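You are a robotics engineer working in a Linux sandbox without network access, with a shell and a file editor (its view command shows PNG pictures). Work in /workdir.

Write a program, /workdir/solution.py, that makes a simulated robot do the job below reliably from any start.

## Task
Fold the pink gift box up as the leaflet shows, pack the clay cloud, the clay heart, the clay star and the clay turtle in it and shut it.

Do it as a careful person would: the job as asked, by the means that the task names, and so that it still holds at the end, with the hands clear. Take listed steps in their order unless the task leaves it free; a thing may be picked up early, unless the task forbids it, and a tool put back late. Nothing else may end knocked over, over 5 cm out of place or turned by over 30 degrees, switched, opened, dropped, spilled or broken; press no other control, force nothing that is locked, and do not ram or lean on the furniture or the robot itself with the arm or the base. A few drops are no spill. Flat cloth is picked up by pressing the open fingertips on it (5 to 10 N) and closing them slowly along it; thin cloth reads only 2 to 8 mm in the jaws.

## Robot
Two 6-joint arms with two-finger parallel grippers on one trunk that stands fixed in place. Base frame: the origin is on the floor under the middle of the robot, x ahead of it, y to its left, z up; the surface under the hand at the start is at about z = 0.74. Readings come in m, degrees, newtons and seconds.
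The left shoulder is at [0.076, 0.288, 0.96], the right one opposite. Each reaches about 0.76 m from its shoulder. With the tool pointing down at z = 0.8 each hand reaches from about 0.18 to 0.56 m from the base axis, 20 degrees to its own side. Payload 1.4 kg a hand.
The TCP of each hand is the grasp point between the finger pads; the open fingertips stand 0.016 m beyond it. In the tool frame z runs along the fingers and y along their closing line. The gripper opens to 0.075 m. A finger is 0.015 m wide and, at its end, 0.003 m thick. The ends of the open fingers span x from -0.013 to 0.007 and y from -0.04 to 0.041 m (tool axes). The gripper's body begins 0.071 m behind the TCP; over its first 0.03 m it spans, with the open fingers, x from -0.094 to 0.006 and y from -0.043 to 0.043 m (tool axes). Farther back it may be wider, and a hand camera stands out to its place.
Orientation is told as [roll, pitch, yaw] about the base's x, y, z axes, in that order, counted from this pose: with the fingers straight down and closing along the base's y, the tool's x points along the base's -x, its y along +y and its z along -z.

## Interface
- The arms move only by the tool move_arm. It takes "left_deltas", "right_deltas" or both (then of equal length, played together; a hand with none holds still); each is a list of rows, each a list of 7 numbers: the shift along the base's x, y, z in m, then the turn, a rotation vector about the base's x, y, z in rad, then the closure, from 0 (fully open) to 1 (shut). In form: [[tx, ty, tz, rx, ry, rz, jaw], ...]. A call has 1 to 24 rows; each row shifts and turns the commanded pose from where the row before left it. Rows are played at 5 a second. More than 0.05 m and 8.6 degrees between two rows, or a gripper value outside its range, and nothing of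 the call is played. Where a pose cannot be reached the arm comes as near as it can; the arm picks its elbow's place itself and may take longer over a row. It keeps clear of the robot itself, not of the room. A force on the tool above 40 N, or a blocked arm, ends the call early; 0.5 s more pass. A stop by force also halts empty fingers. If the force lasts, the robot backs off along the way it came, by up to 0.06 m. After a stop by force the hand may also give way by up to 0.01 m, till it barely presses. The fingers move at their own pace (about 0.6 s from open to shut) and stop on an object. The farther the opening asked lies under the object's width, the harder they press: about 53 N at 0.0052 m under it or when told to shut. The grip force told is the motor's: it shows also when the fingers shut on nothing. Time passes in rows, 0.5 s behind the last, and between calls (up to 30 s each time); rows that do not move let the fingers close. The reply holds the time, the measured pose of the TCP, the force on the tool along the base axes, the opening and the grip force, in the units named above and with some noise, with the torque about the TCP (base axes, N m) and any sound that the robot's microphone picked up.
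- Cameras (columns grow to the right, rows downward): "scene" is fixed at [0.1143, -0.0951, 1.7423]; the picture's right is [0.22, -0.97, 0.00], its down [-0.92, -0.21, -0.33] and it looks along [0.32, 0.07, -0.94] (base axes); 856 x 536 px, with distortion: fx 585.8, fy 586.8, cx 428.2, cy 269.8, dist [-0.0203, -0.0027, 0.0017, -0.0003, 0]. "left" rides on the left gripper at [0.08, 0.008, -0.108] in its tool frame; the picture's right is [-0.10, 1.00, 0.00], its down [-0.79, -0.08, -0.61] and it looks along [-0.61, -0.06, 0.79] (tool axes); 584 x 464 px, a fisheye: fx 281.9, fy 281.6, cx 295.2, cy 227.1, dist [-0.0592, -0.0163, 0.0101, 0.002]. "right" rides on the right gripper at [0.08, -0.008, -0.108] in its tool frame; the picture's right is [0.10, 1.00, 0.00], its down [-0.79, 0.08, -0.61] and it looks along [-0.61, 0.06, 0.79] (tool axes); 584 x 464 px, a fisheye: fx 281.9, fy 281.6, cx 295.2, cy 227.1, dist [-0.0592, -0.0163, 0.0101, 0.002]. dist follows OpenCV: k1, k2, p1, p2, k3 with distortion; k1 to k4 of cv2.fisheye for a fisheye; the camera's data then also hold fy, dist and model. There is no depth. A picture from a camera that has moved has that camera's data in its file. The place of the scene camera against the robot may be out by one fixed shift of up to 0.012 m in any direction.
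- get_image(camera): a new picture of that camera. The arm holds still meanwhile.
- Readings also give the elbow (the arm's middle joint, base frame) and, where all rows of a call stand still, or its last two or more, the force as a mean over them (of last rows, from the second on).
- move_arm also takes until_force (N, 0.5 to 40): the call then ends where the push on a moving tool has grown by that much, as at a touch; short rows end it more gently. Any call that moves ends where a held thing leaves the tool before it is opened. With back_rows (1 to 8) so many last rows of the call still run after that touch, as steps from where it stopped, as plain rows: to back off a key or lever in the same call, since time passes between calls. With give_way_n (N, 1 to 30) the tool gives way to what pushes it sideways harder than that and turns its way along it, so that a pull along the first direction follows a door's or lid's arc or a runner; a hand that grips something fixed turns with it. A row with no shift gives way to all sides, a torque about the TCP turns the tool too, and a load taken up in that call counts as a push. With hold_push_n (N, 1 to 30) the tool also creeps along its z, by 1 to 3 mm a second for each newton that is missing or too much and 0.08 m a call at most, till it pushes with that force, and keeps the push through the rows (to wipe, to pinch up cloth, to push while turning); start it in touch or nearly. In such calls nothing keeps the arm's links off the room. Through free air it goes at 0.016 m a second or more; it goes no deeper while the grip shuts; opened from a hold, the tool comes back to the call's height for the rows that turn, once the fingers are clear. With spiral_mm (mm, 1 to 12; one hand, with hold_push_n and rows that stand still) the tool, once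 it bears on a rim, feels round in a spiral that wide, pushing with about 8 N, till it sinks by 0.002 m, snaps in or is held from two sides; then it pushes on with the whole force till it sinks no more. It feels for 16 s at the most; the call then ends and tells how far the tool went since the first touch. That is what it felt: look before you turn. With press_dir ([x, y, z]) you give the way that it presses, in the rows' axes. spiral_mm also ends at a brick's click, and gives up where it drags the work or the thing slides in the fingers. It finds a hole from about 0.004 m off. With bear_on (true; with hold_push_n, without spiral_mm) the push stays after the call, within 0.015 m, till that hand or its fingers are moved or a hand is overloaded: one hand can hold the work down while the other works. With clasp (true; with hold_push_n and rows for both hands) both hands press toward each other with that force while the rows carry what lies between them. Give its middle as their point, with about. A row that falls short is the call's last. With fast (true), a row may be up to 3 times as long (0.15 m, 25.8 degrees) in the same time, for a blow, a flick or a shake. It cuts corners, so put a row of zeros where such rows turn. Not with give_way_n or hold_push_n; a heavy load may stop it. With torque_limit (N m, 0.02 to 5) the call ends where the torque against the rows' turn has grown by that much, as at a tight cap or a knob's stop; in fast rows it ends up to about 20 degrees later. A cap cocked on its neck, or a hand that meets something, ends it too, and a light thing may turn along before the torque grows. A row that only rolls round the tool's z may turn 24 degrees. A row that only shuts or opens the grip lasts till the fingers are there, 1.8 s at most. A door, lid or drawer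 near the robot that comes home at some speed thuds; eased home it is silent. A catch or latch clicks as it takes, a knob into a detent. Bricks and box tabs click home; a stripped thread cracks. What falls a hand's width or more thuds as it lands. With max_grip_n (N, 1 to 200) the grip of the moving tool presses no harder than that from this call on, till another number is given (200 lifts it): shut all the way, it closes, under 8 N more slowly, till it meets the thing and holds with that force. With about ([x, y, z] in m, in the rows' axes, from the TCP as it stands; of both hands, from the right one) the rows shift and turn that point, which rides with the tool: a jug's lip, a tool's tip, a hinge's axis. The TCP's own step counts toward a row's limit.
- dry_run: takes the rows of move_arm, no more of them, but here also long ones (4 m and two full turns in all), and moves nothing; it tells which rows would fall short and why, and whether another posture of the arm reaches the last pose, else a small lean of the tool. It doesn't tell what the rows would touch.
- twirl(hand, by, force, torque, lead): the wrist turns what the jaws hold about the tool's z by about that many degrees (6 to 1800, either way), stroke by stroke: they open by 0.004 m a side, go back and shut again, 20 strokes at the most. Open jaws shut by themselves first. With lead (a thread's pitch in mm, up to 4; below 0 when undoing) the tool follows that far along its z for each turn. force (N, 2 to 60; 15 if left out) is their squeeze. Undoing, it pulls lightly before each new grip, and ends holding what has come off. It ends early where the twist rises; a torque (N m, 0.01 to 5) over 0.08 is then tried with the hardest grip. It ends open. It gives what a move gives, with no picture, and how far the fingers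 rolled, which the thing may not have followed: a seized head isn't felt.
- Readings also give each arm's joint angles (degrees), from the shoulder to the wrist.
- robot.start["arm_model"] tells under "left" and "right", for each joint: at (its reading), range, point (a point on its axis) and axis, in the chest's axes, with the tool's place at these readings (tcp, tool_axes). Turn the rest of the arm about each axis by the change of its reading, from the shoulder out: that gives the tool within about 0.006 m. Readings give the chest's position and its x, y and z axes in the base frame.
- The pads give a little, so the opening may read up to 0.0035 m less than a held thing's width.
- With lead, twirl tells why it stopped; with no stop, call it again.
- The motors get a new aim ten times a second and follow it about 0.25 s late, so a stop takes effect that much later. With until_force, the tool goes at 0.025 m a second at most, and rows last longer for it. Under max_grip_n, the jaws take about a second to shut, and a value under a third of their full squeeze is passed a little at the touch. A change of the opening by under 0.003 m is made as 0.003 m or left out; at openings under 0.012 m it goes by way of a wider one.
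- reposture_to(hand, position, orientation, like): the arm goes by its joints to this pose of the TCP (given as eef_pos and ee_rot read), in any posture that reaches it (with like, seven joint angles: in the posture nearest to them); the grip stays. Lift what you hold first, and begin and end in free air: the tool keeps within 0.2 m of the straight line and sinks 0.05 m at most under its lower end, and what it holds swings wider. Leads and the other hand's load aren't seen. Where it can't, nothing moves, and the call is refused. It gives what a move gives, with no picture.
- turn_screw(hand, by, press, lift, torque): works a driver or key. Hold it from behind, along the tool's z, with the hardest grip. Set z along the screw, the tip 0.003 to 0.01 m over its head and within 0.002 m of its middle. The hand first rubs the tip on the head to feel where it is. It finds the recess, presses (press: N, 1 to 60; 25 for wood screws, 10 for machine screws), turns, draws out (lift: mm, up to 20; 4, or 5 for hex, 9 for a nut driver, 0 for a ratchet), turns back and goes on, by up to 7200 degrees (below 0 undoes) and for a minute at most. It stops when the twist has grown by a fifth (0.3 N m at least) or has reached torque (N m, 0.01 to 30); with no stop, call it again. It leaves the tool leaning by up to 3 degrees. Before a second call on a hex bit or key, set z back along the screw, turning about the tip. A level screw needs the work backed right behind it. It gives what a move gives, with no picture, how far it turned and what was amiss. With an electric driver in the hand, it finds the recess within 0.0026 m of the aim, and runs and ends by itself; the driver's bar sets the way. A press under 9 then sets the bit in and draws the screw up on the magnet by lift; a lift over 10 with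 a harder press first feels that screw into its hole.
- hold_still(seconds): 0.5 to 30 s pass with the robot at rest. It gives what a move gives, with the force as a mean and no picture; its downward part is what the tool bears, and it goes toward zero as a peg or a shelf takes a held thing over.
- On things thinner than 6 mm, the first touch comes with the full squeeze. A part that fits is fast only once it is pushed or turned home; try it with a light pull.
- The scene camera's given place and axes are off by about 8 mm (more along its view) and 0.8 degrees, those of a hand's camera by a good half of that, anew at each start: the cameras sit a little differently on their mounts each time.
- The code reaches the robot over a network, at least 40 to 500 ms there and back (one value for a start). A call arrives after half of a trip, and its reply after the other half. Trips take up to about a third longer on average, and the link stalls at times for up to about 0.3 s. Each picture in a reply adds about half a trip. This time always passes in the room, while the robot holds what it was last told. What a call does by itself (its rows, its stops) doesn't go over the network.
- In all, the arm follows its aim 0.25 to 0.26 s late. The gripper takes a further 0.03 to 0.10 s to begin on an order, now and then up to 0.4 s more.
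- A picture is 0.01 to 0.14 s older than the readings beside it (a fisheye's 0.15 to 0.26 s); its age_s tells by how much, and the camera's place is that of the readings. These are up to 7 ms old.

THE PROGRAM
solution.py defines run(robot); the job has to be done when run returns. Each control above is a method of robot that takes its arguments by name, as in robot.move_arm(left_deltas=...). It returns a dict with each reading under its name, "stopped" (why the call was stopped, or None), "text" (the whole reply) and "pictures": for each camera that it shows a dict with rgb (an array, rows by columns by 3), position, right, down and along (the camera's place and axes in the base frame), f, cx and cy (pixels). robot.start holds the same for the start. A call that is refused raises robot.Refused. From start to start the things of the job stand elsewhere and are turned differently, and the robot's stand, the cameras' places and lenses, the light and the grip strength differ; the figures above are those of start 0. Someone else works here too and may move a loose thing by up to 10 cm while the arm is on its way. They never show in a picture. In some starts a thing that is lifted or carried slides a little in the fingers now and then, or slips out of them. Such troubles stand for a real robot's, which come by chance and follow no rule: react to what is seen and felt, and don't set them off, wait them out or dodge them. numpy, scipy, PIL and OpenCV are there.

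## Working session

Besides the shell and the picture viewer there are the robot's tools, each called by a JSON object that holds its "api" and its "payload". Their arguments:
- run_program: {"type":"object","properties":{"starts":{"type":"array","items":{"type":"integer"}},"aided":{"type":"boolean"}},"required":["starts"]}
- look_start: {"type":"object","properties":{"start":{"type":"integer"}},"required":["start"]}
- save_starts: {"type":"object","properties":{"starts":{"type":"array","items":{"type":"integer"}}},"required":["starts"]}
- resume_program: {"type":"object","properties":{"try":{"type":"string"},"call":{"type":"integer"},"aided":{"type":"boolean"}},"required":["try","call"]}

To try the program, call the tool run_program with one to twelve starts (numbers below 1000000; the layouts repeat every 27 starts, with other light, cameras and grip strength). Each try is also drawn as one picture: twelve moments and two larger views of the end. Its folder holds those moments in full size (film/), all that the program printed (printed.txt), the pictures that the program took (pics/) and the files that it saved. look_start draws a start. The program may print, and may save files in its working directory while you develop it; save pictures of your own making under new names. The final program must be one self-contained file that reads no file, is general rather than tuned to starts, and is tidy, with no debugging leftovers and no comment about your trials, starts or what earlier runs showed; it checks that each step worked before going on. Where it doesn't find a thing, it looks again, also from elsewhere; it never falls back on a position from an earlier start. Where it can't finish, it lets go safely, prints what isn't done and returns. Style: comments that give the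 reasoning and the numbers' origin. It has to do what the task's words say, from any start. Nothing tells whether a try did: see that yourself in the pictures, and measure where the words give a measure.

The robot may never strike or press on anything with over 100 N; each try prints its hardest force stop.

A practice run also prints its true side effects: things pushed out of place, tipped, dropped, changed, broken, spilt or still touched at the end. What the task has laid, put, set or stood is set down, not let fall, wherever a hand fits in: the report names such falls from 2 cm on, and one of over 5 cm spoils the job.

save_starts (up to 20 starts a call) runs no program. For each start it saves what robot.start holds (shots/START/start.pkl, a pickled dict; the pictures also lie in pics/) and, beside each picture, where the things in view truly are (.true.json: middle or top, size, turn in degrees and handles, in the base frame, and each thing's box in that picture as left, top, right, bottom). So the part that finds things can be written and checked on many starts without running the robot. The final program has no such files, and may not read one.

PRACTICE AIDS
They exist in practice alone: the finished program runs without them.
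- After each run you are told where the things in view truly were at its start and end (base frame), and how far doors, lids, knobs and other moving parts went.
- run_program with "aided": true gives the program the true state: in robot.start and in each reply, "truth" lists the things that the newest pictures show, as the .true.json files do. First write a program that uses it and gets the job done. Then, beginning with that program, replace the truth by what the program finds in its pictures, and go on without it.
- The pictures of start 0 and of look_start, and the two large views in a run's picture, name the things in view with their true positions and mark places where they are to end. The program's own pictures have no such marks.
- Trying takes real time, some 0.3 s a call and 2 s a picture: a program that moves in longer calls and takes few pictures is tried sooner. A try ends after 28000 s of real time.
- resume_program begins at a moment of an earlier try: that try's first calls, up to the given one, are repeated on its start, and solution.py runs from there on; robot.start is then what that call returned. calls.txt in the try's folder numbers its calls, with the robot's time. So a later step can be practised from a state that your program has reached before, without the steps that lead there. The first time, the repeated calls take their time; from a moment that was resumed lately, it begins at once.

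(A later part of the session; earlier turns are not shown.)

```bash
cd /workdir; cat src/f_steps.py
```

```text
# ---------------------------------------------------------------------------
# The leaflet's steps
# ---------------------------------------------------------------------------
DWELL = 7  # s; a crease takes about this long to keep what it can of a fold


def ray(degrees):
    """In crease axes: the way that a panel points at this angle."""
    sin, cos = sincos(degrees)
    return np.array([cos, 0, sin])


class Stance:
    """Poses of a hand whose jaws open across a crease of the floor, in the card's axes."""

    def __init__(self, name, facing, lean, along=0.0):
        self.name, self.axes = name, PANELS[name].axes
        self.facing, self.lean, self.along = facing, lean, along

    def aim(self, place, rise, finger=0.0, force=(0, 0, 0), opening=None):
        """Puts a fingertip at a place in the crease's axes; the hand rises from it at this angle.

        finger: -1 for the outer finger, 1 for the inner one, 0 for the middle between them.
        """
        sin, cos = sincos(self.lean)
        z = self.facing * LEFT * sin - ray(rise) * cos
        x = -self.facing * LEFT * cos - ray(rise) * sin
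        y = np.cross(z, x)
        # A leaning finger touches with its corner on the camera's side.
        point = TIP + [0.006 * (self.lean > 0), finger * (opening or 0) / 2 * (y @ ray(rise + 90)), 0]
        tool = pose(np.column_stack([x, y, z]), place + self.along * LEFT) @ shift(-point)
        return Aim(tool, force, point, opening).within(self.axes)

    def at_edge(self, reach, angle, force=(0, 0, 0), above=0.0):
        """The outer finger against the panel's end."""
        place = reach * ray(angle) - CARD / 2 * ray(angle + 90) + above * UP
        return self.aim(place, 80 + 0.3 * angle * (self.name != "front"), -1, force, 0.05)

    def under(self, out, angle):
        """The outer finger under the panel; 40 degrees is as flat as the hand can lie."""
        return self.aim(out * ray(angle) - CARD / 2 * ray(angle + 90) + 0.002 * UP * (angle == 0),
                        max(40, angle), -1, angle / 15 * ray(angle + 90), 0.02)


def curl(stance, turned):
    """The inner finger rolls rim and inner wall over by this angle, while the outer one closes in on the front."""
    front = np.interp(turned, [90, 165], [82, 88])
    place = (0.051 * ray(front) + 0.007 * ray(front + min(turned, 90)) + 0.027 * ray(front + turned)
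             - CARD / 2 * ray(front + turned + 90) + 0.003 * max(0, 1 - turned / 90) * AHEAD)
    rise = np.interp(turned, [30, 90, 130, 180], [78, 68, 72, 90])
    wall = CARD / 2 + place[2] * sincos(front)[1]
    opening = (wall - place[0]) / sincos(rise)[0] + np.interp(turned, [60, 105], [0.02, 0])
    return stance.aim(place, rise, 1, opening=min(0.05, opening))


def heave(stance, angle):
    """The inner finger pushes the front up. So near the rim, the front's crease gives before the weaker ones."""
    return stance.aim(0.078 * ray(angle) - 0.0045 * ray(angle + 90), np.interp(angle, [25, 87], [58, 78]), 1,
                      opening=np.interp(angle, [25, 60], [0.02, 0.04]))


def lid_at(shape, swing):
    """As the lid is pushed, the back wall goes first, till it meets the ears."""
    return shape.bent({"back": min(swing, 88), "lid": max(0, swing - 88)})


def fork(stance, shape, swing, push=0.0):
    """The outer finger on the lid and the inner one on the flap, so that the bend between them cannot get away.

    push is the force along the lid toward its crease; it bends the flap in and keeps the box on the table.
    """
    lid = inverse(stance.axes) @ lid_at(shape, swing).axes("lid")
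    rise = np.interp(swing, [105, 160, 167, 176], [60, 112, 116, 84])
    place = apply(lid, np.array([0.155, 0, -CARD / 2])) - 0.032 * ray(min(swing, 180) if swing > rise else rise)
    opening = np.interp(swing, [100, 113, 167, 176], [0.07, 0.045, 0.043, 0.05])
    # Either crease takes 0.24 N m at most; the finger is 0.12 m from the lid's.
    force = np.interp(swing, [shape.angles["back"], 88, 100], [0, 1.4, 1.9])
    return stance.aim(place, rise, -1, force * lid[:3, 2] - push * lid[:3, 0], opening)


class Folder(Worker):
    def lift_edge(self, arm, helper, stance, reach, top, squeeze, lift):
        """Bends a flat panel up by friction on its cut edge, which holds half of the squeeze."""
        def edge(*arguments, **more):
            return self.on_card(stance.at_edge(*arguments, **more))

        self.hover(arm, stance.at_edge(reach + 0.009, 0, above=0.015).tool, 0.05)
        self.move({arm: [edge(reach + 0.009, 0, above=0.003), edge(reach + 0.009, 0, (0, 0, -5))]}, step=0.005)
        hold = helper.aim
        against = self.card.frame[:3, :3] @ PANELS[stance.name].outward * 0.3 * squeeze
        self.move({arm: [edge(reach, 0, (-6, 0, -4)), edge(reach, 0, (-squeeze, 0, -2.5))],
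                   helper: hold.pushing(hold.force + against)}, step=0.005)
        start, angle = apply(arm.tool, arm.point), 0
        for _ in range(9):
            aimed = min(top, max(angle, 0) + 20)
            self.move({arm: edge(reach, aimed, lift * ray(aimed + 90) - squeeze * ray(aimed))}, step=0.003)
            inward, _, risen = (apply(arm.tool, arm.point) - start) @ (self.card.frame @ stance.axes)[:3, :3]
            before, angle = angle, np.degrees(np.arctan2(risen, reach + inward))
            slipped = np.hypot(risen, reach + inward) < 0.62 * reach
            if slipped or angle > top - 8:
                break
            lift += 0.8 * (angle < before + 6)
        clear = stance.at_edge(reach + 0.009, 0, above=reach * sincos(min(angle, 90))[0] + 0.01 * slipped)
        self.move({arm: [arm.aim.pushing((0, 0, 0)), self.on_card(clear)], helper: hold})
        self.believe(self.card.bent({stance.name: kept(before if slipped else angle)}))
        return not slipped and angle > top - 14

    def hold_and_lift(self, way, helper, reach, top, squeeze, lift):
        """Tries the edge a few times, squeezing a little harder each time."""
        for attempt in range(3):
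            if self.lift_edge(way.arm, helper.arm, way.stance, reach, top, squeeze * (1 + attempt / 8), lift):
                return
            self.look(way.arm)
            if self.card.angles[way.stance.name] > 12:
                return
        raise Trouble(f"the {way.stance.name} slips off the finger")

    def first_side(self):
        """Nothing stands up yet to be gripped: one hand holds the floor down, the other lifts a side by its edge."""
        shape, ways = self.shape(), []
        for arm, name, facing, lean in itertools.product(self.arms, SIDES, (1, -1), (38, 28, 18)):
            first, second = Stance(name, facing, 0 if lean > 30 else 15), Stance(name, facing, lean)
            aims = [first.at_edge(0.06, 0), first.at_edge(0.0515, 45), second.under(0.066, 0), second.under(0.022, 55)]
            ways.append(Way(arm, [aim.tool for aim in aims], [shape] * 4, [0.05, 0.05, 0.02, 0.02], NAMES,
                            (38 - lean) / 100, stance=first, second=second))
        _, way, helper, *_ = self.choose(ways, self.presses([(0, -0.03), (0, 0.03)], [shape]))
        arm, stance, name = way.arm, way.second, way.stance.name
        self.park(arm)
        self.press(helper, 24)
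        if self.card.angles[name] < 14:
            # The crease yields at 0.25 N m, which is 5 N at the edge.
            self.hold_and_lift(way, helper, 0.0515, 45, 14, 4.5)
        self.travel(arm, self.card.frame @ shift(0.01 * UP) @ stance.under(0.066, 0).tool, 0.02)
        self.settle(arm)
        self.move({arm: [self.on_card(stance.under(out, 0)) for out in (0.06, 0.044)]}, step=0.006)
        self.move({arm: [self.on_card(stance.under(out, angle)) for angle, out in (
            (15, 0.039), (25, 0.036), (35, 0.03), (45, 0.024), (55, 0.022)) if angle > self.card.angles[name]]
                   or arm.aim}, step=0.008)
        self.believe(self.card.bent({name: kept(55)}))
        self.clamp(arm, self.on_card(stance.aim(0.022 * ray(55), 55)))
        self.lift_off(helper.arm)
        self.fold_side(arm, name, 55)

    def fold_side(self, arm, name, now):
        """Folds a pinched side far over, so that it rests upright; the table bears the floor."""
        self.believe(self.card.bent({name: now}))
        grip = inverse(self.card.frames[name]) @ arm.aim.tool
        self.holder = Way(arm, np.eye(4), [self.shape()], wall=name, grip=grip)
        self.park(self.other(arm))
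        # The side lags some 5 degrees behind the hand. It must not rest beyond upright, or the inner wall hits it.
        top, rest = 145, kept(140)
        shapes = [self.shape().bent({name: angle}) for angle in (now, rest, 115, top)]
        way = Way(arm, [shape.frames[name] @ grip for shape in shapes], shapes, touches=NAMES, wall=name, grip=grip)
        self.bring(self.choose([way], slides=self.slides([way])))

        def aims(first, last, down):
            return [Aim(self.card.bent({name: angle}).frames[name] @ grip, -down * UP)
                    for angle in np.linspace(first, last, 9)[1:]]

        self.move({arm: aims(now, top, 3)})
        self.wait(DWELL)
        self.move({arm: aims(top, rest, 1) + aims(rest, rest, 0)[:1]}, step=0.016)
        self.check_grip(arm)
        self.believe(self.card.bent({name: rest}), 0.008)

    def pinch_ways(self, name, grips, paths, costs=None, twisted=False):
        """Each grip on a panel with each path of shapes. If twisted, the hand comes turned as for the second shape."""
        ways = []
        for shapes, cost in zip(paths, costs or [0] * len(paths)):
            frames = np.array([shape.frames[name] for shape in shapes])
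            result = {fold: angle for fold, angle in shapes[-1].angles.items() if angle != self.card.angles[fold]}
            for grip in grips:
                tools = frames @ grip
                if twisted:
                    tools[0] = shift(apply(tools[0], TIP) - apply(tools[1], TIP)) @ tools[1]
                tools = [backed(tools[0], HOVER), *tools, backed(tools[-1], HOVER)]
                openings = [AROUND] * 2 + [0.003] * (len(shapes) - 1) + [0.03]
                ways += [Way(arm, tools, [shapes[0], *shapes, shapes[-1]], openings, [name], cost, name=name, grip=grip,
                             twisted=twisted, tilted=shapes[0].frame[2, 2] < 0.999, result=result) for arm in self.arms]
        return ways

    def follow(self, way, shapes, **options):
        """Leads the pinched panel through these shapes; the holding hand keeps the floor on the table."""
        fine = [a.toward(b, share) for a, b in zip(shapes, shapes[1:]) for share in (0.25, 0.5, 0.75, 1)]
        self.move({way.arm: [self.on_card(shape.frames[way.name] @ way.grip) for shape in fine],
                   self.holder.arm: [self.holding(shape) for shape in fine]}, **options)
        self.check_grip(way.arm)

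    def note_hold(self):
        """A look may have shifted the card as believed; the holding hand is not to drag it after."""
        self.holder.actual = inverse(self.card.frames[self.holder.wall]) @ self.holder.arm.aim.tool

    def holding(self, shape):
        down = 3 * (shape.frame[2, 2] > 0.999)
        return self.on_card(Aim(shape.frames[self.holder.wall] @ self.holder.actual, -down * UP))

    def pinch_first(self, way):
        """Takes a panel between the fingers; gives the shapes that it is to go through from there."""
        arm, shape = way.arm, self.shape()
        self.move({self.holder.arm: self.holder.arm.aim.pushing(-3 * UP)})
        self.hover(arm, way.tools[0], OPEN if way.tilted else AROUND)
        self.note_hold()
        # A panel that lies on the table is got at by tilting the card with the holding hand.
        if way.tilted:
            self.move({self.holder.arm: [self.holding(shape.toward(way.shapes[0], share)) for share in (0.25, 0.5, 0.75, 1)]})
        self.move({arm: [self.on_card(tool) for tool in way.tools[:2]]})
        self.settle(arm, 0.003)
        self.clamp(arm, self.on_card(way.tools[1 + way.twisted]))
        return way.shapes[1 + way.twisted:-1]

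    def plan_crease(self, ways, walls, slides=None):
        return self.choose(ways, self.wall_grips(walls, ways[0].shapes if ways[0].tilted else None),
                           slides or self.any_slides())

    def crease(self, plan):
        """Pinches a panel, leads it through its path, dwells at the last but one shape and lets it go at the last."""
        way = plan.way
        self.bring(plan)
        shapes = self.pinch_first(way)
        self.follow(way, shapes[:-1], step=0.016)
        self.wait(DWELL)
        self.follow(way, shapes[-2:], step=0.022)
        self.open_and_leave(way.arm)
        self.believe(self.card.bent(way.result), 0.005)
        self.look(way.arm)

    def second_side(self, name):
        """The hand on the first side tilts the blank, so that the other can pinch the second side in the air."""
        first = SIDES[name == SIDES[0]]
        shape, edge = self.shape(), PANELS[first]
        # The soft first crease lets the blank droop by some 7 degrees.
        tilted = Card(hinge(edge.crease * [1, 1, 0], edge.axis, -24), shape.angles | {first: shape.angles[first] - 7})
        shapes = [tilted, tilted.toward(shape.bent({name: 55}), 0.5), shape.bent({name: 55})]
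        grips = [pinch(name, 0, 0.026, slant, np.sign(slant)) for slant in (-38, -28, -18, 18, 28, 38)]
        plan = self.plan_crease(self.pinch_ways(name, grips, [shapes]), [first])
        way = plan.way
        self.bring(plan)
        self.follow(way, self.pinch_first(way))
        self.move({way.arm: way.arm.aim.pushing(-3 * UP)})
        self.let_go()
        self.fold_side(way.arm, name, 55)

    def side(self, name):
        if self.card.angles[name] > 35:
            grips = [way for way in self.wall_grips([name]) if abs(way.grip[2, 3]) < 1]
            way = max(grips, key=lambda way: self.margins(way, self.card.frame[None])[0])
            self.take(way)
            self.fold_side(way.arm, name, self.card.angles[name])
        else:
            self.second_side(name)

    def ears(self, names):
        """Step 3: folds whichever of these ears is the easiest to get at."""
        shape, slides, plans = self.shape(), self.any_slides(), []
        for name in names:
            # The back wall jams on ears that stand out; the front is rolled over them with more force.
            now, top = shape.angles[name], 152 if "back" in name else 142
            outer = np.sign(PANELS[name].axis[1] * -PANELS[name].crease[1])  # which way the ear's top edge lies
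            grips = [pinch(name, 0, 0.04, outer * slant, outer * flip)
                     for slant, flip in ((90, 1), (102, 1), (114, 1), (78, 1), (66, 1), (62, -1), (50, -1))]
            twists = (0, 15, 28)
            paths = [[shape.bent({name: angle}) for angle in (now, now + twist, 90, top, kept(top))] for twist in twists]
            ways = self.pinch_ways(name, grips, paths, [twist / 200 for twist in twists], twisted=True)
            with contextlib.suppress(Trouble):
                plans.append(self.plan_crease(ways, [side for side in SIDES if side != PANELS[name].parent], slides))
        if not plans:
            raise Trouble("no way to reach an ear")
        self.crease(max(plans, key=lambda plan: plan.score))

    def raise_front(self):
        """Step 4. The hand on a side lifts the blank's front end, so that the other can pinch the front by a corner."""
        shape = self.shape()
        shapes = [shape.bent({"front": angle}).at(hinge(np.array([0.33, 0, 0]), LEFT, pitch))
                  for angle, pitch in ((shape.angles["front"], 9), (30, 5), (55, 0), (78, 0), (kept(72), 0))]
        grips = [pinch("front", 0.054 * s, 0.032, slant * s, flip)
                 for s in (1, -1) for slant in (30, 38, 46, 54) for flip in (1, -1)]
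        ways = self.pinch_ways("front", grips, [shapes])
        for way in ways:
            way.touches = ["front", "rim", "inner"]
        self.crease(self.plan_crease(ways, SIDES))

    def front(self):
        """Step 5: rim and inner wall roll over the ears, and the tabs click."""
        shape, ways = self.shape(), []
        up = shape.bent({"front": 85})
        over = shape.bent({"front": 88, "rim": 90, "inner": 90})
        for arm, facing, lean, along in itertools.product(self.arms, (1, -1), (0, 14, 26), (-0.02, 0, 0.02)):
            stance = Stance("front", facing, lean, along)
            aims = [heave(stance, 30).within(shift(-0.04 * AHEAD)),
                    curl(stance, 30), curl(stance, 90), curl(stance, 180), stance.aim(0.07 * UP, 90, opening=0)]
            ways.append(Way(arm, [aim.tool for aim in aims], [shape, up, up, over, over],
                            [aim.opening for aim in aims], NAMES, abs(along) + lean / 400, stance=stance))
        plan = self.choose(ways, self.presses([(0.02, -0.025), (0.02, 0.025)], [shape]), self.any_slides())
        way, helper, arm, stance = plan.way, plan.helper, plan.way.arm, plan.way.stance
        self.bring(plan)
        self.let_go()
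        self.park(arm)
        self.press(helper, 20)
        self.hover(arm, way.tools[0], way.openings[0])
        force, self.heard = np.zeros(3), ""
        self.believe(self.card.bent({"front": kept(85)}))
        for aim in [heave(stance, angle) for angle in (32, 50, 65, 77, 87)] + [
                curl(stance, turned) for turned in range(30, 181, 15)]:
            force = self.steer(arm, self.on_card(aim), force)
        # The tabs drag on the floor; pulling upward frees them while the jaws squeeze the wall together.
        arm.wanted_opening = 0
        self.move({arm: arm.aim.pushing(4 * UP)}, rest=5, max_grip_n=60)
        if not 0.005 < arm.opening < 0.018:
            raise Trouble("the inner wall is not rolled in")
        self.believe(over.at(self.card.frame))
        self.open_and_leave(arm)
        self.look(arm)
        for _ in range(2):
            self.move({arm: self.on_card(stance.aim(np.array([-0.0035, 0, 0.066]), 90, opening=0))}, rest=2)
            self.settle(arm)
            self.move({arm: [self.on_card(stance.aim(np.array([-0.0035, 0, 0.053]), 90, 0, -push * UP))
                             for push in (0, 8, 14, 20)]}, step=0.005, rest=2)
            self.lift_off(arm)
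            if "click" in self.heard:
                break
        else:
            raise Trouble("the tabs have not clicked")
        self.locked = True
        self.lift_off(helper.arm)
        self.believe(self.card.bent({name: 89 for name in FOLDS if name.endswith(("side", "front ear"))} | {"front": 90}))

    def back(self):
        """Step 6. The hand on the front wall tilts the tray, so that the other can pinch the lid's far end."""
        shape = self.shape()
        flat = shape.angles["back"] + shape.angles["lid"] < 15
        start = shape.at(hinge(np.array([-0.083, 0, 0]), -LEFT, 15)) if flat else shape
        shapes = [start, shape.bent({"back": 26}), shape.bent({"back": 60}), shape.bent({"back": 90}),
                  shape.bent({"back": kept(88)})]
        grips = [pinch("flap", along, 0.012, slant, flip) for along in (-0.03, 0.03)
                 for slant in (-75, -55, -35, -15, 15, 35, 55, 75) for flip in (1, -1)]
        ways = self.pinch_ways("flap", grips, [shapes])
        for way in ways:
            way.touches = ["flap", "lid"]
        self.crease(self.plan_crease(ways, ["front"]))

    def lid_flap(self, name, top):
        """Step 7. The pinch also leads the springy lid, so that the wrist can reach the whole way."""
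        shape, now, back = self.shape(), self.card.angles[name], self.card.angles["back"]
        if name == "flap":
            grips = [pinch(name, along, 0.024, slant, flip) for along in (-0.03, 0, 0.03)
                     for slant in (-45, -30, -15, 0, 15, 30, 45) for flip in (1, -1)]
        else:
            end = PANELS[name].axis[0]  # along the crease, which way the lid's end lies
            grips = [pinch(name, -end * along, 0.026, -end * slant, flip)
                     for along, slant in ((0.04, 85), (0.04, 70), (0.04, 55), (0.03, 35), (0, 0)) for flip in (1, -1)]
        paths, costs = [], []
        for first, last in itertools.product((-25, 0, 18), repeat=2):
            steps = [(now, 0), (now + 8, 0), (now + 20, first), (85, (first + last) / 2), (top, last), (kept(top), 0)]
            paths.append([shape.bent({name: angle, "back": back + more}) for angle, more in steps])
            costs.append((abs(first) + abs(last)) / 400)
        self.crease(self.plan_crease(self.pinch_ways(name, grips, paths, costs, twisted=True), ["front"]))

    def shut(self):
        """Step 8. One hand holds the front wall till the lid is well past upright; the other does the rest alone."""
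        shape = self.shape()
        first = shape.angles["back"] + shape.angles["lid"]
        swings = [first - 8, first, 70, 95, 115, 140, 165, 178]
        shapes = [lid_at(shape, max(swing, first)) for swing in swings]
        ways = []
        for arm, facing, lean, along in itertools.product(self.arms, (1, -1), (0, 12, 24, 36), (-0.02, 0.02)):
            stance = Stance("back", facing, lean, along)
            aims = [fork(stance, shape, swing) for swing in swings]
            ways.append(Way(arm, [aim.tool for aim in aims], shapes, [aim.opening for aim in aims], NAMES,
                            lean / 300, stance=stance))
        plan = self.choose(ways, self.wall_grips(["front"], shapes[:5]), self.any_slides())
        arm, stance = plan.way.arm, plan.way.stance
        self.bring(plan)

        def lead(swings, pushes):
            return [self.on_card(fork(stance, shape, swing, push)) for swing, push in zip(swings, pushes)]

        self.move({self.holder.arm: self.holder.arm.aim.pushing(-3 * UP)})
        self.hover(arm, backed(plan.way.tools[0], 0.02), 0.07)
        swings = np.linspace(first - 8, 115, 12)
        self.move({arm: lead(swings, np.interp(swings, [105, 115], [0, 3]))})
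        self.believe(lid_at(shape, 115).at(self.card.frame))
        holder = self.holder.arm
        self.let_go()
        self.park(holder)
        swings = np.linspace(120, 158, 6)
        self.move({arm: lead(swings, np.interp(swings, [120, 158], [3, 2]))}, step=0.008)
        self.move({arm: lead([162, 165, 168], [2.5] * 3)}, step=0.004)
        self.move({arm: lead([172, 176, 179], [1, 0, 0])}, step=0.005)
        self.move({arm: arm.aim.pushing(-14 * UP)}, rest=2)
        self.wait(DWELL)
        self.lift_off(arm)
        self.believe(lid_at(shape, 178).at(self.card.frame))
        self.look(arm)
```

```bash
cd /workdir; cat src/g_job.py; cat dev/x_log.py; cat dev/build.sh; cat dev/rl.py
```

```text
# ---------------------------------------------------------------------------
# The figures, and the job as a whole
# ---------------------------------------------------------------------------
FIGURES = ("cloud", "heart", "star", "turtle")
YAWS = np.arange(0, 360, 15)
LOAD = [(0, 0, 0.004, 0.015)]  # a figure between the fingers, as a ball
WALLS = np.array([0.07, 0.072])  # half the room inside the box


class Packer(Folder):
    def best_pose(self, arm, name, places, yaws, lean, opening, costs):
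        """Of these poses with the fingertips just over the table, the best one, and its score."""
        # A leaning finger's lowest corner lies 6 mm to the camera's side.
        tools = upright(places * [1, 1, 0] + (TABLE + 0.003 + 0.006 * sincos(lean)[0]) * UP, yaws, lean)
        margins = np.minimum(self.margin(arm, tools), self.margin(arm, shift(0.05 * UP) @ tools) + 0.2)
        hand, figures, best = hand_balls(opening), self.figure_balls(name), (-np.inf, None)
        for index in np.argsort(np.where(margins > 0, costs - margins, np.inf))[:200]:
            if margins[index] <= 0 or margins[index] - costs[index] <= best[0]:
                break
            balls = arm.balls(arm.solve(tools[index])[0], hand)
            margin = min(margins[index], apart(balls, figures) / 0.008 + 0.5,
                         self.card.clearance(balls[balls[:, 2] > TABLE + 0.018]) / 0.012)
            if margin > 0 and margin - costs[index] > best[0]:
                best = margin - costs[index], tools[index]
        return best

    def plan_carry(self, name, spots, costs, arms):
        """A hand, a grasp, and where it sets the figure down; it leans alike both times, so the figure lands flat."""
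        figure, plans = self.figures[name], []
        awkward = np.array([figure.awkwardness(yaw) for yaw in YAWS])
        places, yaws = np.repeat(spots, len(YAWS[::2]), 0), np.tile(YAWS[::2], len(spots))
        for arm, lean in itertools.product(arms, (0, 12, 24, 36, 48)):
            turns = np.abs((YAWS - np.degrees(np.arctan2(*-arm.tool[1::-1, 0])) + 180) % 360 - 180) / 900
            first, grasp = self.best_pose(arm, name, np.tile(figure.place, (len(YAWS), 1)), YAWS, lean, 0.07,
                                          awkward + turns + self.fickle * self.chance.random(len(YAWS)))
            if grasp is not None:
                second, down = self.best_pose(arm, name, places, yaws, lean, 0.048, np.repeat(costs, len(YAWS[::2])))
                if down is not None:
                    plans.append((first + second - lean / 120, arm, grasp, down))
        if not plans:
            raise Trouble(f"no way to carry the {name}")
        return max(plans, key=lambda plan: plan[0])[1:]

    def carry(self, name, targets):
        """Takes a figure to the best of the spots that targets() gives with their costs."""
        arm, grasp, down = self.plan_carry(name, *targets(), self.arms)
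        self.park(self.other(arm))
        for _ in range(4):
            self.travel(arm, shift(0.05 * UP) @ grasp, 0.07)
            self.figures[name].spread = 0.05
            if name not in self.look(arm, strict=False):
                raise Trouble(f"the {name} is not where it was seen")
            arm, grasp, down = self.plan_carry(name, *targets(), [arm])
            if norm(gap(shift(0.05 * UP) @ grasp, arm.tool) * [1, 1, 1, 0.03, 0.03, 0.03]) < 0.03:
                break
        self.move({arm: [Aim(shift(height * UP) @ grasp) for height in (0.03, 0)]})
        self.settle(arm, 0.003)
        self.taken.add(name)
        try:
            # Soft things keep a dent from 7 N on.
            self.jaws(arm, 0, max_grip_n=5)
            self.wait(0.7)
            self.check_figure(arm, name)
            self.move({arm: Aim(shift(0.03 * UP) @ grasp)})
            inside = self.in_box(down[:3, 3])
            self.travel(arm, shift((0.07 if inside else 0.03) * UP) @ down, load=LOAD)
            self.check_figure(arm, name)
            self.move({arm: [Aim(shift(height * UP) @ down) for height in (0.012, CARD * inside)]}, step=0.01, rest=1)
            self.settle(arm, 0.002)
            self.jaws(arm, min(OPEN, arm.opening + 0.014))
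        finally:
            self.taken.discard(name)
            self.figures[name].place[:2], self.figures[name].spread = apply(arm.tool, TIP)[:2], 0.05
        self.move({arm: [Aim(shift(height * UP) @ down) for height in (0.025, 0.05)]})
        self.look(arm, strict=False)

    @staticmethod
    def check_figure(arm, name):
        if not 0.012 < arm.opening < 0.06:
            raise Trouble(f"the {name} is not in the {arm.name} hand")

    def in_box(self, place):
        return self.locked and (np.abs(apply(inverse(self.card.frame), place)[:2]) < WALLS).all()

    def put_aside(self, name):
        """The card needs the whole middle of the table. A hand takes the figure as far to the left as it can."""
        def targets():
            spots = np.array(list(itertools.product(np.arange(0.24, 0.5, 0.025), np.arange(
                self.left_end, self.figures[name].place[1] + 0.03, -0.025), [TABLE + FIGURE_HEIGHT / 2]))).reshape(-1, 3)
            others = cdist(spots, self.figure_balls(name)[:, :3]).min(1, initial=1)
            card = np.array([self.card.clearance(np.array([[*spot, 0]])) for spot in spots])
            spots = spots[(others > 0.07) & (card > 0.045) & (self.from_leaflet(spots) > 0.08)]
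            if not len(spots):
                raise Trouble(f"no free place for the {name}")
            return spots, 6 * (self.left_end - spots[:, 1]) + spots[:, 0]

        self.carry(name, targets)

    def pack(self, name):
        shape = self.shape()
        corners = np.array([(x, y, FIGURE_HEIGHT / 2) for x in (-0.028, 0.03) for y in (-0.031, 0.031)])
        if not any(self.in_box(figure.place) for figure in self.figures.values()):
            arm = self.arms[int(self.figures[name].place[1] < 0)]
            ways = [Way(arm, upright(np.array([[0, -0.03, 0.01], [0, 0.03, 0.01], [0, 0, 0.09]]), yaw, lean), [shape] * 3,
                        0.045, ["floor"]) for yaw in range(0, 360, 30) for lean in (0, 12)]
            self.bring(self.choose(ways, slides=self.any_slides()))
        self.let_go()

        def targets():
            spots = np.array([corner + [x, y, 0] for corner in corners for x in (-0.007, 0, 0.007) for y in (-0.007, 0, 0.007)])
            spots = apply(self.card.frame, spots)
            others = cdist(spots, self.figure_balls(name)[:, :3]).min(1, initial=1)
            # The corners far from the hand are filled first, and well out, so that room is left for the rest.
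            costs = 2 * (spots - self.card.frame[:3, 3]) @ unit(self.figures[name].place - self.card.frame[:3, 3]) \
                - 12 * norm((spots - self.card.frame[:3, 3])[:, :2]) + 40 * np.maximum(0, 0.055 - others)
            return spots[others > 0.04], costs[others > 0.04]

        self.carry(name, targets)


class Job(Packer):
    def __init__(self, robot):
        super().__init__(robot)
        self.left_end = None  # as far to the left as the table is known to go

    def views(self, arm):
        """Poses from which a hand sees the table from several sides, and then whatever stands at its back."""
        s = arm.side
        return [upright([0.4, 0.12 * s, 0.93], 0, 20), upright([0.38, 0.13 * s, 0.85], -65 * s, 20),
                upright([0.4, 0.08 * s, 0.86], 0, 35, 90 * s), upright([0.4, 0.05 * s, 0.86], -20 * s, 0),
                upright([0.42, 0.08 * s, 0.98], 12 * s, 52), upright([0.42, 0.3 * s, 0.98], -8 * s, 52)]

    def survey(self):
        """Finds blank, figures and leaflet. The blank's known cut also shows how the arms' readings err."""
        self.park(*self.arms)
        pictures = [self.picture(None)]
        for arm in self.arms:
            for tool in self.views(arm):
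                self.travel(arm, tool, OPEN)
                pictures.append(self.picture(arm))
            self.park(arm)
            self.mount_camera(arm, [picture for picture in pictures if picture.arm is arm])
        self.find_blank(pictures[:2] + pictures[7:] + pictures[2:7])
        for picture in pictures:
            self.spot_figures(picture)
        self.find_leaflet(pictures)
        seen = [figure.place[1] for figure in self.figures.values()] + [self.card.rims()[:, 1].max() - 0.03]
        if self.leaflet:
            axes, ((foot, low), (_, high)) = self.leaflet
            seen.append((np.array([[foot, low + 0.06], [foot, high - 0.06]]) @ axes)[:, 1].max())
        self.left_end = min(0.41, max(seen))

    def look_round(self):
        """After trouble: the card from the scene's camera and from both hands, and the figures anew."""
        self.park(*self.arms)
        for figure in self.figures.values():
            figure.spread = 0.05
        self.look(None, strict=False)
        for arm in self.arms:
            for lean, yaw in ((25, -45), (10, -20)):
                with contextlib.suppress(Trouble):
                    self.travel(arm, upright(self.card.frame[:3, 3] + [-0.03, 0.09 * arm.side, 0.2], yaw * arm.side, lean), OPEN)
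                    self.look(arm)
                    break
            self.park(arm)

    def withdraw(self):
        """Takes the load off both hands, lowers a figure to what is under it, and lets everything go."""
        self.holder = None
        for arm in self.arms:
            with contextlib.suppress(Trouble):
                self.move({arm: Aim(arm.tool, opening=arm.wanted_opening)})
                height = apply(arm.tool, TIP)[2] - TABLE
                if arm.wanted_opening == 0 and arm.opening > 0.018:
                    self.move({arm: Aim(shift((0.006 - height) * UP) @ arm.tool)})
                if self.card and self.card.clearance(arm.balls()) < 0.012 or height < 0.025:
                    self.open_and_leave(arm)

    def next_step(self):
        """What the card and the figures call for next, in the leaflet's order: its name, the deed, and its creases."""
        if self.card is None:
            return "finding the things", self.survey, []
        angles = self.card.angles
        if not self.taken and len(self.figures) < len(FIGURES):
            return "finding the figures", self.look_round, []
        if max(angles.values()) < 10:
            for name in sorted(self.figures, key=lambda name: -self.figures[name].place[1]):
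                if self.figures[name].place[1] < self.left_end - 0.12:
                    return f"putting the {name} aside", lambda: self.put_aside(name), []
        if not self.locked:
            low, high = sorted(SIDES, key=angles.get)
            if angles[high] < 45:
                return "raising the first side", self.first_side, SIDES
            if angles[low] < 68:
                name = low if angles[high] >= 68 else high
                return f"raising the {name}", lambda: self.side(name), SIDES
            ears = [name for name in FOLDS if name.endswith("ear") and angles[name] < (77 if "back" in name else 66)]
            if ears:
                return f"folding {len(ears)} ears", lambda: self.ears(ears), ears
            if angles["front"] < 20:
                return "raising the front", self.raise_front, ["front"]
            return "rolling the front over", self.front, ["front", "rim", "inner"]
        if not self.taken:
            if angles["back"] < 30:
                return "raising the back", self.back, ["back"]
            for name, least, top in (("left wing", 72, 143), ("right wing", 72, 143), ("flap", 76, 152)):
                if angles[name] < least:
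                    return f"bending the {name}", lambda: self.lid_flap(name, top), [name]
            for name in sorted(self.figures, key=lambda name: self.figures[name].place[1]):
                if not self.in_box(self.figures[name].place):
                    return f"packing the {name}", lambda: self.pack(name), []
            self.taken = set(FIGURES)
        if angles["back"] + angles["lid"] < 172:
            return "shutting the lid", self.shut, ["back", "lid"]
        return None

    def work(self):
        """Does the job; gives the step that could not be done, if any."""
        tries = collections.Counter()
        while step := self.next_step():
            name, deed, creases = step
            if tries[name] == 5:
                return name
            self.fickle = 0.12 * tries[name]
            tries[name] += 1
            try:
                deed()
            except Trouble as trouble:
                print(f"Trouble in {name}: {trouble}")
                self.withdraw()
                if self.card:
                    self.believe(self.card, 0.02, creases, 30)
                    with contextlib.suppress(Trouble):
                        self.look_round()
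        return None


def run(robot):
    job = Job(robot)
    undone = job.work()
    job.withdraw()
    with contextlib.suppress(Trouble):
        job.park(*job.arms)
    print(f"Not done: {undone}, and what follows it." if undone else "The box is folded, packed and shut.")


# ---- development logging ----
import pickle, builtins, os, traceback, time
np.set_printoptions(suppress=True,linewidth=200,precision=3)
GUARD=globals().get('GUARD',True); LOG=globals().get('LOG','log.txt'); STOP=globals().get('STOP',None); RESUME=globals().get('RESUME',None); SAVE=globals().get('SAVE','')
def log(*a): builtins.print(*a,file=open(LOG,'a'))
def print(*a):
    log(*a)
    if LOG=='log.txt': builtins.print(' '.join(map(str,a))[:130])
TRUE_={'front wall':'front','wall top':'rim','inner wall':'inner','back wall':'back','lid flap':'flap','left lid wing':'left wing','right lid wing':'right wing'}
def short(k): return ''.join(w[0] for w in k.split()) if ' ' in k else k
def parse(T):
    out={'angles':{},'figs':{}}
    for t in T or ():
        n=t['name']
        if n=='pink gift box': out['place']=np.array([*t['centre'][:2],(t['yaw']+270)%360-180]); out['tilt']=t['tilt']
        elif n.startswith('clay'): out['figs'][n[5:]]=np.array(t['centre'])
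        elif 'now' in t: out['angles'][TRUE_.get(n[14:],n[14:])]=t['now']
    return out
class Counted:
    def __init__(s,robot,n=0): s.r=robot; s.n=n; s.start=robot.start; s.Refused=robot.Refused; s.clock=0; s.truth=None; s.moves=[]; s.job=None
    def __getattr__(s,k):
        def f(**kw):
            s.n+=1; r=getattr(s.r,k)(**kw); s.clock=r.get('clock',s.clock)
            if k=='get_image': s.truth=r.get('truth'); s.pic={a:b for a,b in r['pictures'][kw['camera']].items() if a!='rgb' or SAVE}
            elif k!='dry_run':
                ex={a:b for a,b in r.items() if not a.startswith(('left_','right_','chest','left joints','right joints')) and a not in('text','clock','truth','pictures','stops so far') and not a.startswith('stopped in') and b}
                if ex: log('   !!',s.n,str(ex)[:300])
                fr=[f.name for f in traceback.extract_stack()[:-1] if f.name not in('play','move','work','run','<lambda>','f','<module>')][-3:]
                s.moves.append(dict(n=s.n,clock=s.clock,by=fr,r={a:b for a,b in r.items() if a.startswith(('left_','right_'))},card=s.job.card and (s.job.card.frame,s.job.card.angles),aim={a.name:(a.aim.tool,a.force,a.point,a.wanted_opening,a.offsets) for a in s.job.arms}))
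            return r
        return f
LOOKS=[]
_picture=Sight.picture
def picture(s,arm,pic=None):
    p=_picture(s,arm,pic); r=s.robot; p.truth=parse(r.truth)
    p.entry=dict(n=r.n,cam=arm.name if arm else 'scene',pic=r.pic,truth=p.truth,arms={a.name:(a.joints,a.goal,a.offsets,a.mount,a.opening,a.wanted_opening) for a in s.arms}); LOOKS.append(p.entry); return p
Sight.picture=picture
def errors(s,T):
    d=flat_place(s.card.frame)-T.get('place',flat_place(s.card.frame)); d[2]=(d[2]+180)%360-180
    return d,{k:s.card.angles[k]-v for k,v in T['angles'].items()}
_fit=Sight.fit; FITS=[]
def fit(s,*a): FITS.append(_fit(s,*a)); return FITS[-1]
Sight.fit=fit
_study=Sight.study
def study(s,p):
    p.entry['prior']=(s.state.copy(),s.covariance.copy()); p.entry['held']=bool(s.holder); FITS.clear(); t=time.time(); ok=_study(s,p); T=p.truth; d,da=errors(s,T); p.entry['post']=s.state.copy(); f=max(FITS,key=lambda f:f.score)
    log('   look',s.robot.n,p.entry['cam'][0],'ok' if ok else 'BAD','%d/%d'%(f.right,f.wrong),*(['x%d'%len(FITS)] if len(FITS)>1 else []),(d*[1e3,1e3,1]).round().astype(int),*(['tilt',T['tilt']] if T.get('tilt',0)>1 else []),' '.join('%s=%.0f%+.0f'%(short(k),T['angles'][k],v) for k,v in da.items() if abs(v)>3.5))
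    if GUARD and 'place' in T and T['tilt']<4 and (not ok or norm(d[:2])>.016 or abs(d[2])>5 or max(map(abs,da.values()),default=0)>15):
        log('   GUARD'); s.state,s.covariance=p.entry['prior']; s.state,s.covariance=s.reset(PLACE,T['place']*[1,1,np.pi/180],[.004,.004,.015])
        for k,v in T['angles'].items(): s.state,s.covariance=s.reset([3+FOLDS.index(k)],np.radians(v),.02)
        f=_fit(s,p,s.state,s.covariance); log('   refit %d/%d'%(f.right,f.wrong))
        if f.wrong<.4*f.right: s.state,s.covariance=f.state,f.covariance
        s.card=s.card_of(s.state,True); ok=True
        for a in s.arms: a.offsets=s.state[ERRORS[a.name]][:12].reshape(2,6).sum(0)
    return ok
Sight.study=study
_choose=Worker.choose
def choose(s,*a,**k):
    t=time.time(); p=_choose(s,*a,**k); w,h=p.way,p.helper
    log('   plan',getattr(w,'name',''),w.arm.name,flat_place(p.frame).round(2),'score %.2f'%p.score,h and (h.wall,round(h.cost,2)),'%.1fs'%(time.time()-t)); return p
Worker.choose=choose
_withdraw=Job.withdraw
def withdraw(s):
    e=sys.exc_info()
    if e[2]: log('   at',s.robot.n,[(f.name,f.lineno) for f in traceback.extract_tb(e[2])[1:]])
    _withdraw(s)
Job.withdraw=withdraw
import sys
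_next=Job.next_step
def dump(s): pickle.dump(dict(looks=LOOKS,moves=s.robot.moves),open(SAVE+'log.pkl','wb'))
def next_step(s):
    step=_next(s); r=s.robot; T=parse(r.truth)
    if s.card:
        log('  state',flat_place(s.card.frame).round(3),' '.join('%s=%.0f'%(short(k),a) for k,a in s.card.angles.items() if abs(a)>3))
        if step and ('aside' in step[0] or 'pack' in step[0] or 'first' in step[0]):
            for e in LOOKS: T['figs'].update(e['truth']['figs'])
            log('  figs',' '.join('%s %s%s'%(k,(f.place[:2]*1e3).round().astype(int),((f.place-T['figs'].get(k,f.place))[:2]*1e3).round().astype(int)) for k,f in s.figures.items()))
        if len(LOOKS)==13 and not RESUME: log('  survey',(errors(s,LOOKS[0]['truth'])[0]*[1e3,1e3,1]).round(),'leaflet',s.leaflet and (np.array([s.leaflet[1][0],[s.leaflet[1][0,0],s.leaflet[1][1,1]]])@s.leaflet[0]).ravel().round(2),'left_end %.2f'%s.left_end,[np.degrees(a.offsets).round(1).tolist() for a in s.arms])
    log('STEP',r.n,'t=%.0f'%r.clock,step and step[0]); dump(s)
    s.robot=None; pickle.dump(s,open(SAVE+'job%d.pkl'%r.n,'wb')) if not SAVE else None; s.robot=r
    if STOP and step and STOP(s,r,step[0]): return None
    return step
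Job.next_step=next_step
class Loader(pickle.Unpickler):
    def find_class(s,m,n): return globals()[n] if n in('Job','Arm','Chain','Card','Figure','Way','Stance') else super().find_class(m,n)
def _reduce(s):
    return dict.fromkeys,([],),None
class Saver(pickle.Pickler):
    def persistent_id(s,o): return o.__name__ if isinstance(o,type) and o.__name__ in('Job','Arm','Chain','Card','Figure','Way','Stance') else None
Loader.persistent_load=lambda s,n: globals()[n]
_dump=pickle.dump
class pickle_:
    load=staticmethod(lambda f: Loader(f).load()); dump=staticmethod(lambda o,f: Saver(f).dump(o))
pickle=pickle_
_init=Job.__init__
def init(s,robot):
    if RESUME:
        s.__dict__.update(pickle.load(open('/workdir/runs/%s/job%d.pkl'%RESUME,'rb')).__dict__); s.robot=Counted(robot,RESUME[1])
        for a in s.arms: a.command=a.reading
    else: _init(s,Counted(robot))
    s.robot.job=s; globals()['JOB']=s
Job.__init__=init
_run=run
def run(robot):
    try: _run(robot)
    except Exception: print(traceback.format_exc()[-1200:])
    dump(JOB)
#!/bin/sh
# build.sh [python line with dev settings]   |   build.sh final
cd /workdir; cat src/[a-g]_*.py > solution.py
[ "$1" = final ] || { echo "$1" >> solution.py; cat dev/x_log.py >> solution.py; }
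python3 -m py_compile solution.py
# helpers for real-run logs
import pickle,sys,time,types,glob
for f in sorted(glob.glob('/workdir/src/[a-g]_*.py')): exec(compile(open(f).read(),f,'exec'))
np.set_printoptions(suppress=True,linewidth=200,precision=2)
class Loader(pickle.Unpickler):
    def persistent_load(s,n): return globals()[n]
def load(p): return Loader(open(p,'rb')).load()
def rundir(r): return r if r.startswith('/') else '/workdir/runs/'+r
def logs(r):
    L=load(rundir(r)+'/log.pkl'); F=sorted(glob.glob(rundir(r)+'/pics/*.png'),key=lambda p:int(p.split('/')[-1].split('_')[0]))
    for e,f in zip(L['looks'][::-1],F[::-1]): e['file']=f
    return L
def start(r): return pickle.load(open('/workdir/shots/%d/start.pkl'%(int(r.split('start' if 'start' in r else 'tw')[1])%27),'rb'))
def job(r,n=None):
    ns=sorted(int(p.split('job')[-1][:-4]) for p in glob.glob(rundir(r)+'/job*.pkl')); n=max(k for k in ns if n is None or k<=n)
    return load(rundir(r)+'/job%d.pkl'%n)
def pic(S,r,e):
    for a in S.arms: a.joints,a.goal,a.offsets,mount,a.opening,a.wanted_opening=e['arms'][a.name]
    p=dict(e['pic'])
    if 'rgb' not in p: p['rgb']=cv2.imread(e['file'])[...,::-1].copy()
    P=Picture(p,{'left':S.left,'right':S.right}.get(e['cam']),np.vstack([a.balls() for a in S.arms if a.name!=e['cam']])); P.entry=e; return P
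def draw(S,p,state=None,tag=''):
    state=S.state if state is None else state
    im=p.rgb[...,::-1].copy(); e=Edges(S.card_of(state),S.camera(p,state)[0],p)
    if len(e.panels):
        m=e.find(np.full(len(e.panels),2.5))
        for c,f,x in zip(e.centres,e.free,m): cv2.circle(im,tuple((c*16).astype(int)),18,((0,200,0) if f else (255,128,0)) if abs(x)<2.5 else (0,0,255),-1,cv2.LINE_AA,4)
    im=cv2.resize(im,(584,464)); cv2.putText(im,'%d %s'%(p.entry['n'],tag),(4,18),0,.6,(0,255,255),2); return im
def sheet(ims,path='/workdir/pics/a.jpg',cols=3,scale=1):
    ims=ims+[0*ims[0]]*(-len(ims)%cols); im=np.vstack([np.hstack(ims[i:i+cols]) for i in range(0,len(ims),cols)]); cv2.imwrite(path,cv2.resize(im,None,fx=scale,fy=scale,interpolation=cv2.INTER_AREA))
def show(r,ns,scale=.8,cols=3):
    L=logs(r); ims=[]
    for e in L['looks']:
        if e['n'] in ns:
            S=job(r,max(e['n'],60)) if not r.startswith('/') else Job(types.SimpleNamespace(start=start(r))); p=pic(S,r,e)
            for a in S.arms: a.mount=e['arms'][a.name][3]
            ims.append(draw(S,p,e.get('post',S.state)))
    sheet(ims,scale=scale,cols=cols)
def moves(r,a,b,hand):
    for m in logs(r)['moves']:
        if a<=m['n']<=b:
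            R=m['r']; T,F,pt,op,off=m['aim'][hand]; q=np.radians(R[hand+'_joint angles'] if hand+'_joint angles' in R else R[hand+'_joints'])[Chain.REAL]
            ch=Chain(start(r)['arm_model'][hand],np.array(start(r)['chest position'])); tool=pose(Rotation.from_euler('xyz',R[hand+'_ee_rot'],degrees=True).as_matrix()@TOOL_DOWN,R[hand+'_eef_pos']); tool=ch.forward(ch.solve(tool)[0]+off)[0]
            print(m['n'],'/'.join(m['by'][-2:]),'tip',((apply(tool,TIP)-[0,0,TABLE])*1e3).round(),'off',((apply(tool,TIP)-apply(T,TIP))*1e3).round(),'z',tool[:3,2],'q',np.degrees(q).round(),'F',F.round(),R[hand+'_contact_force'],'op %.1f'%(R[hand+'_opening']*1e3),'g',R[hand+'_gripper_force'])
```

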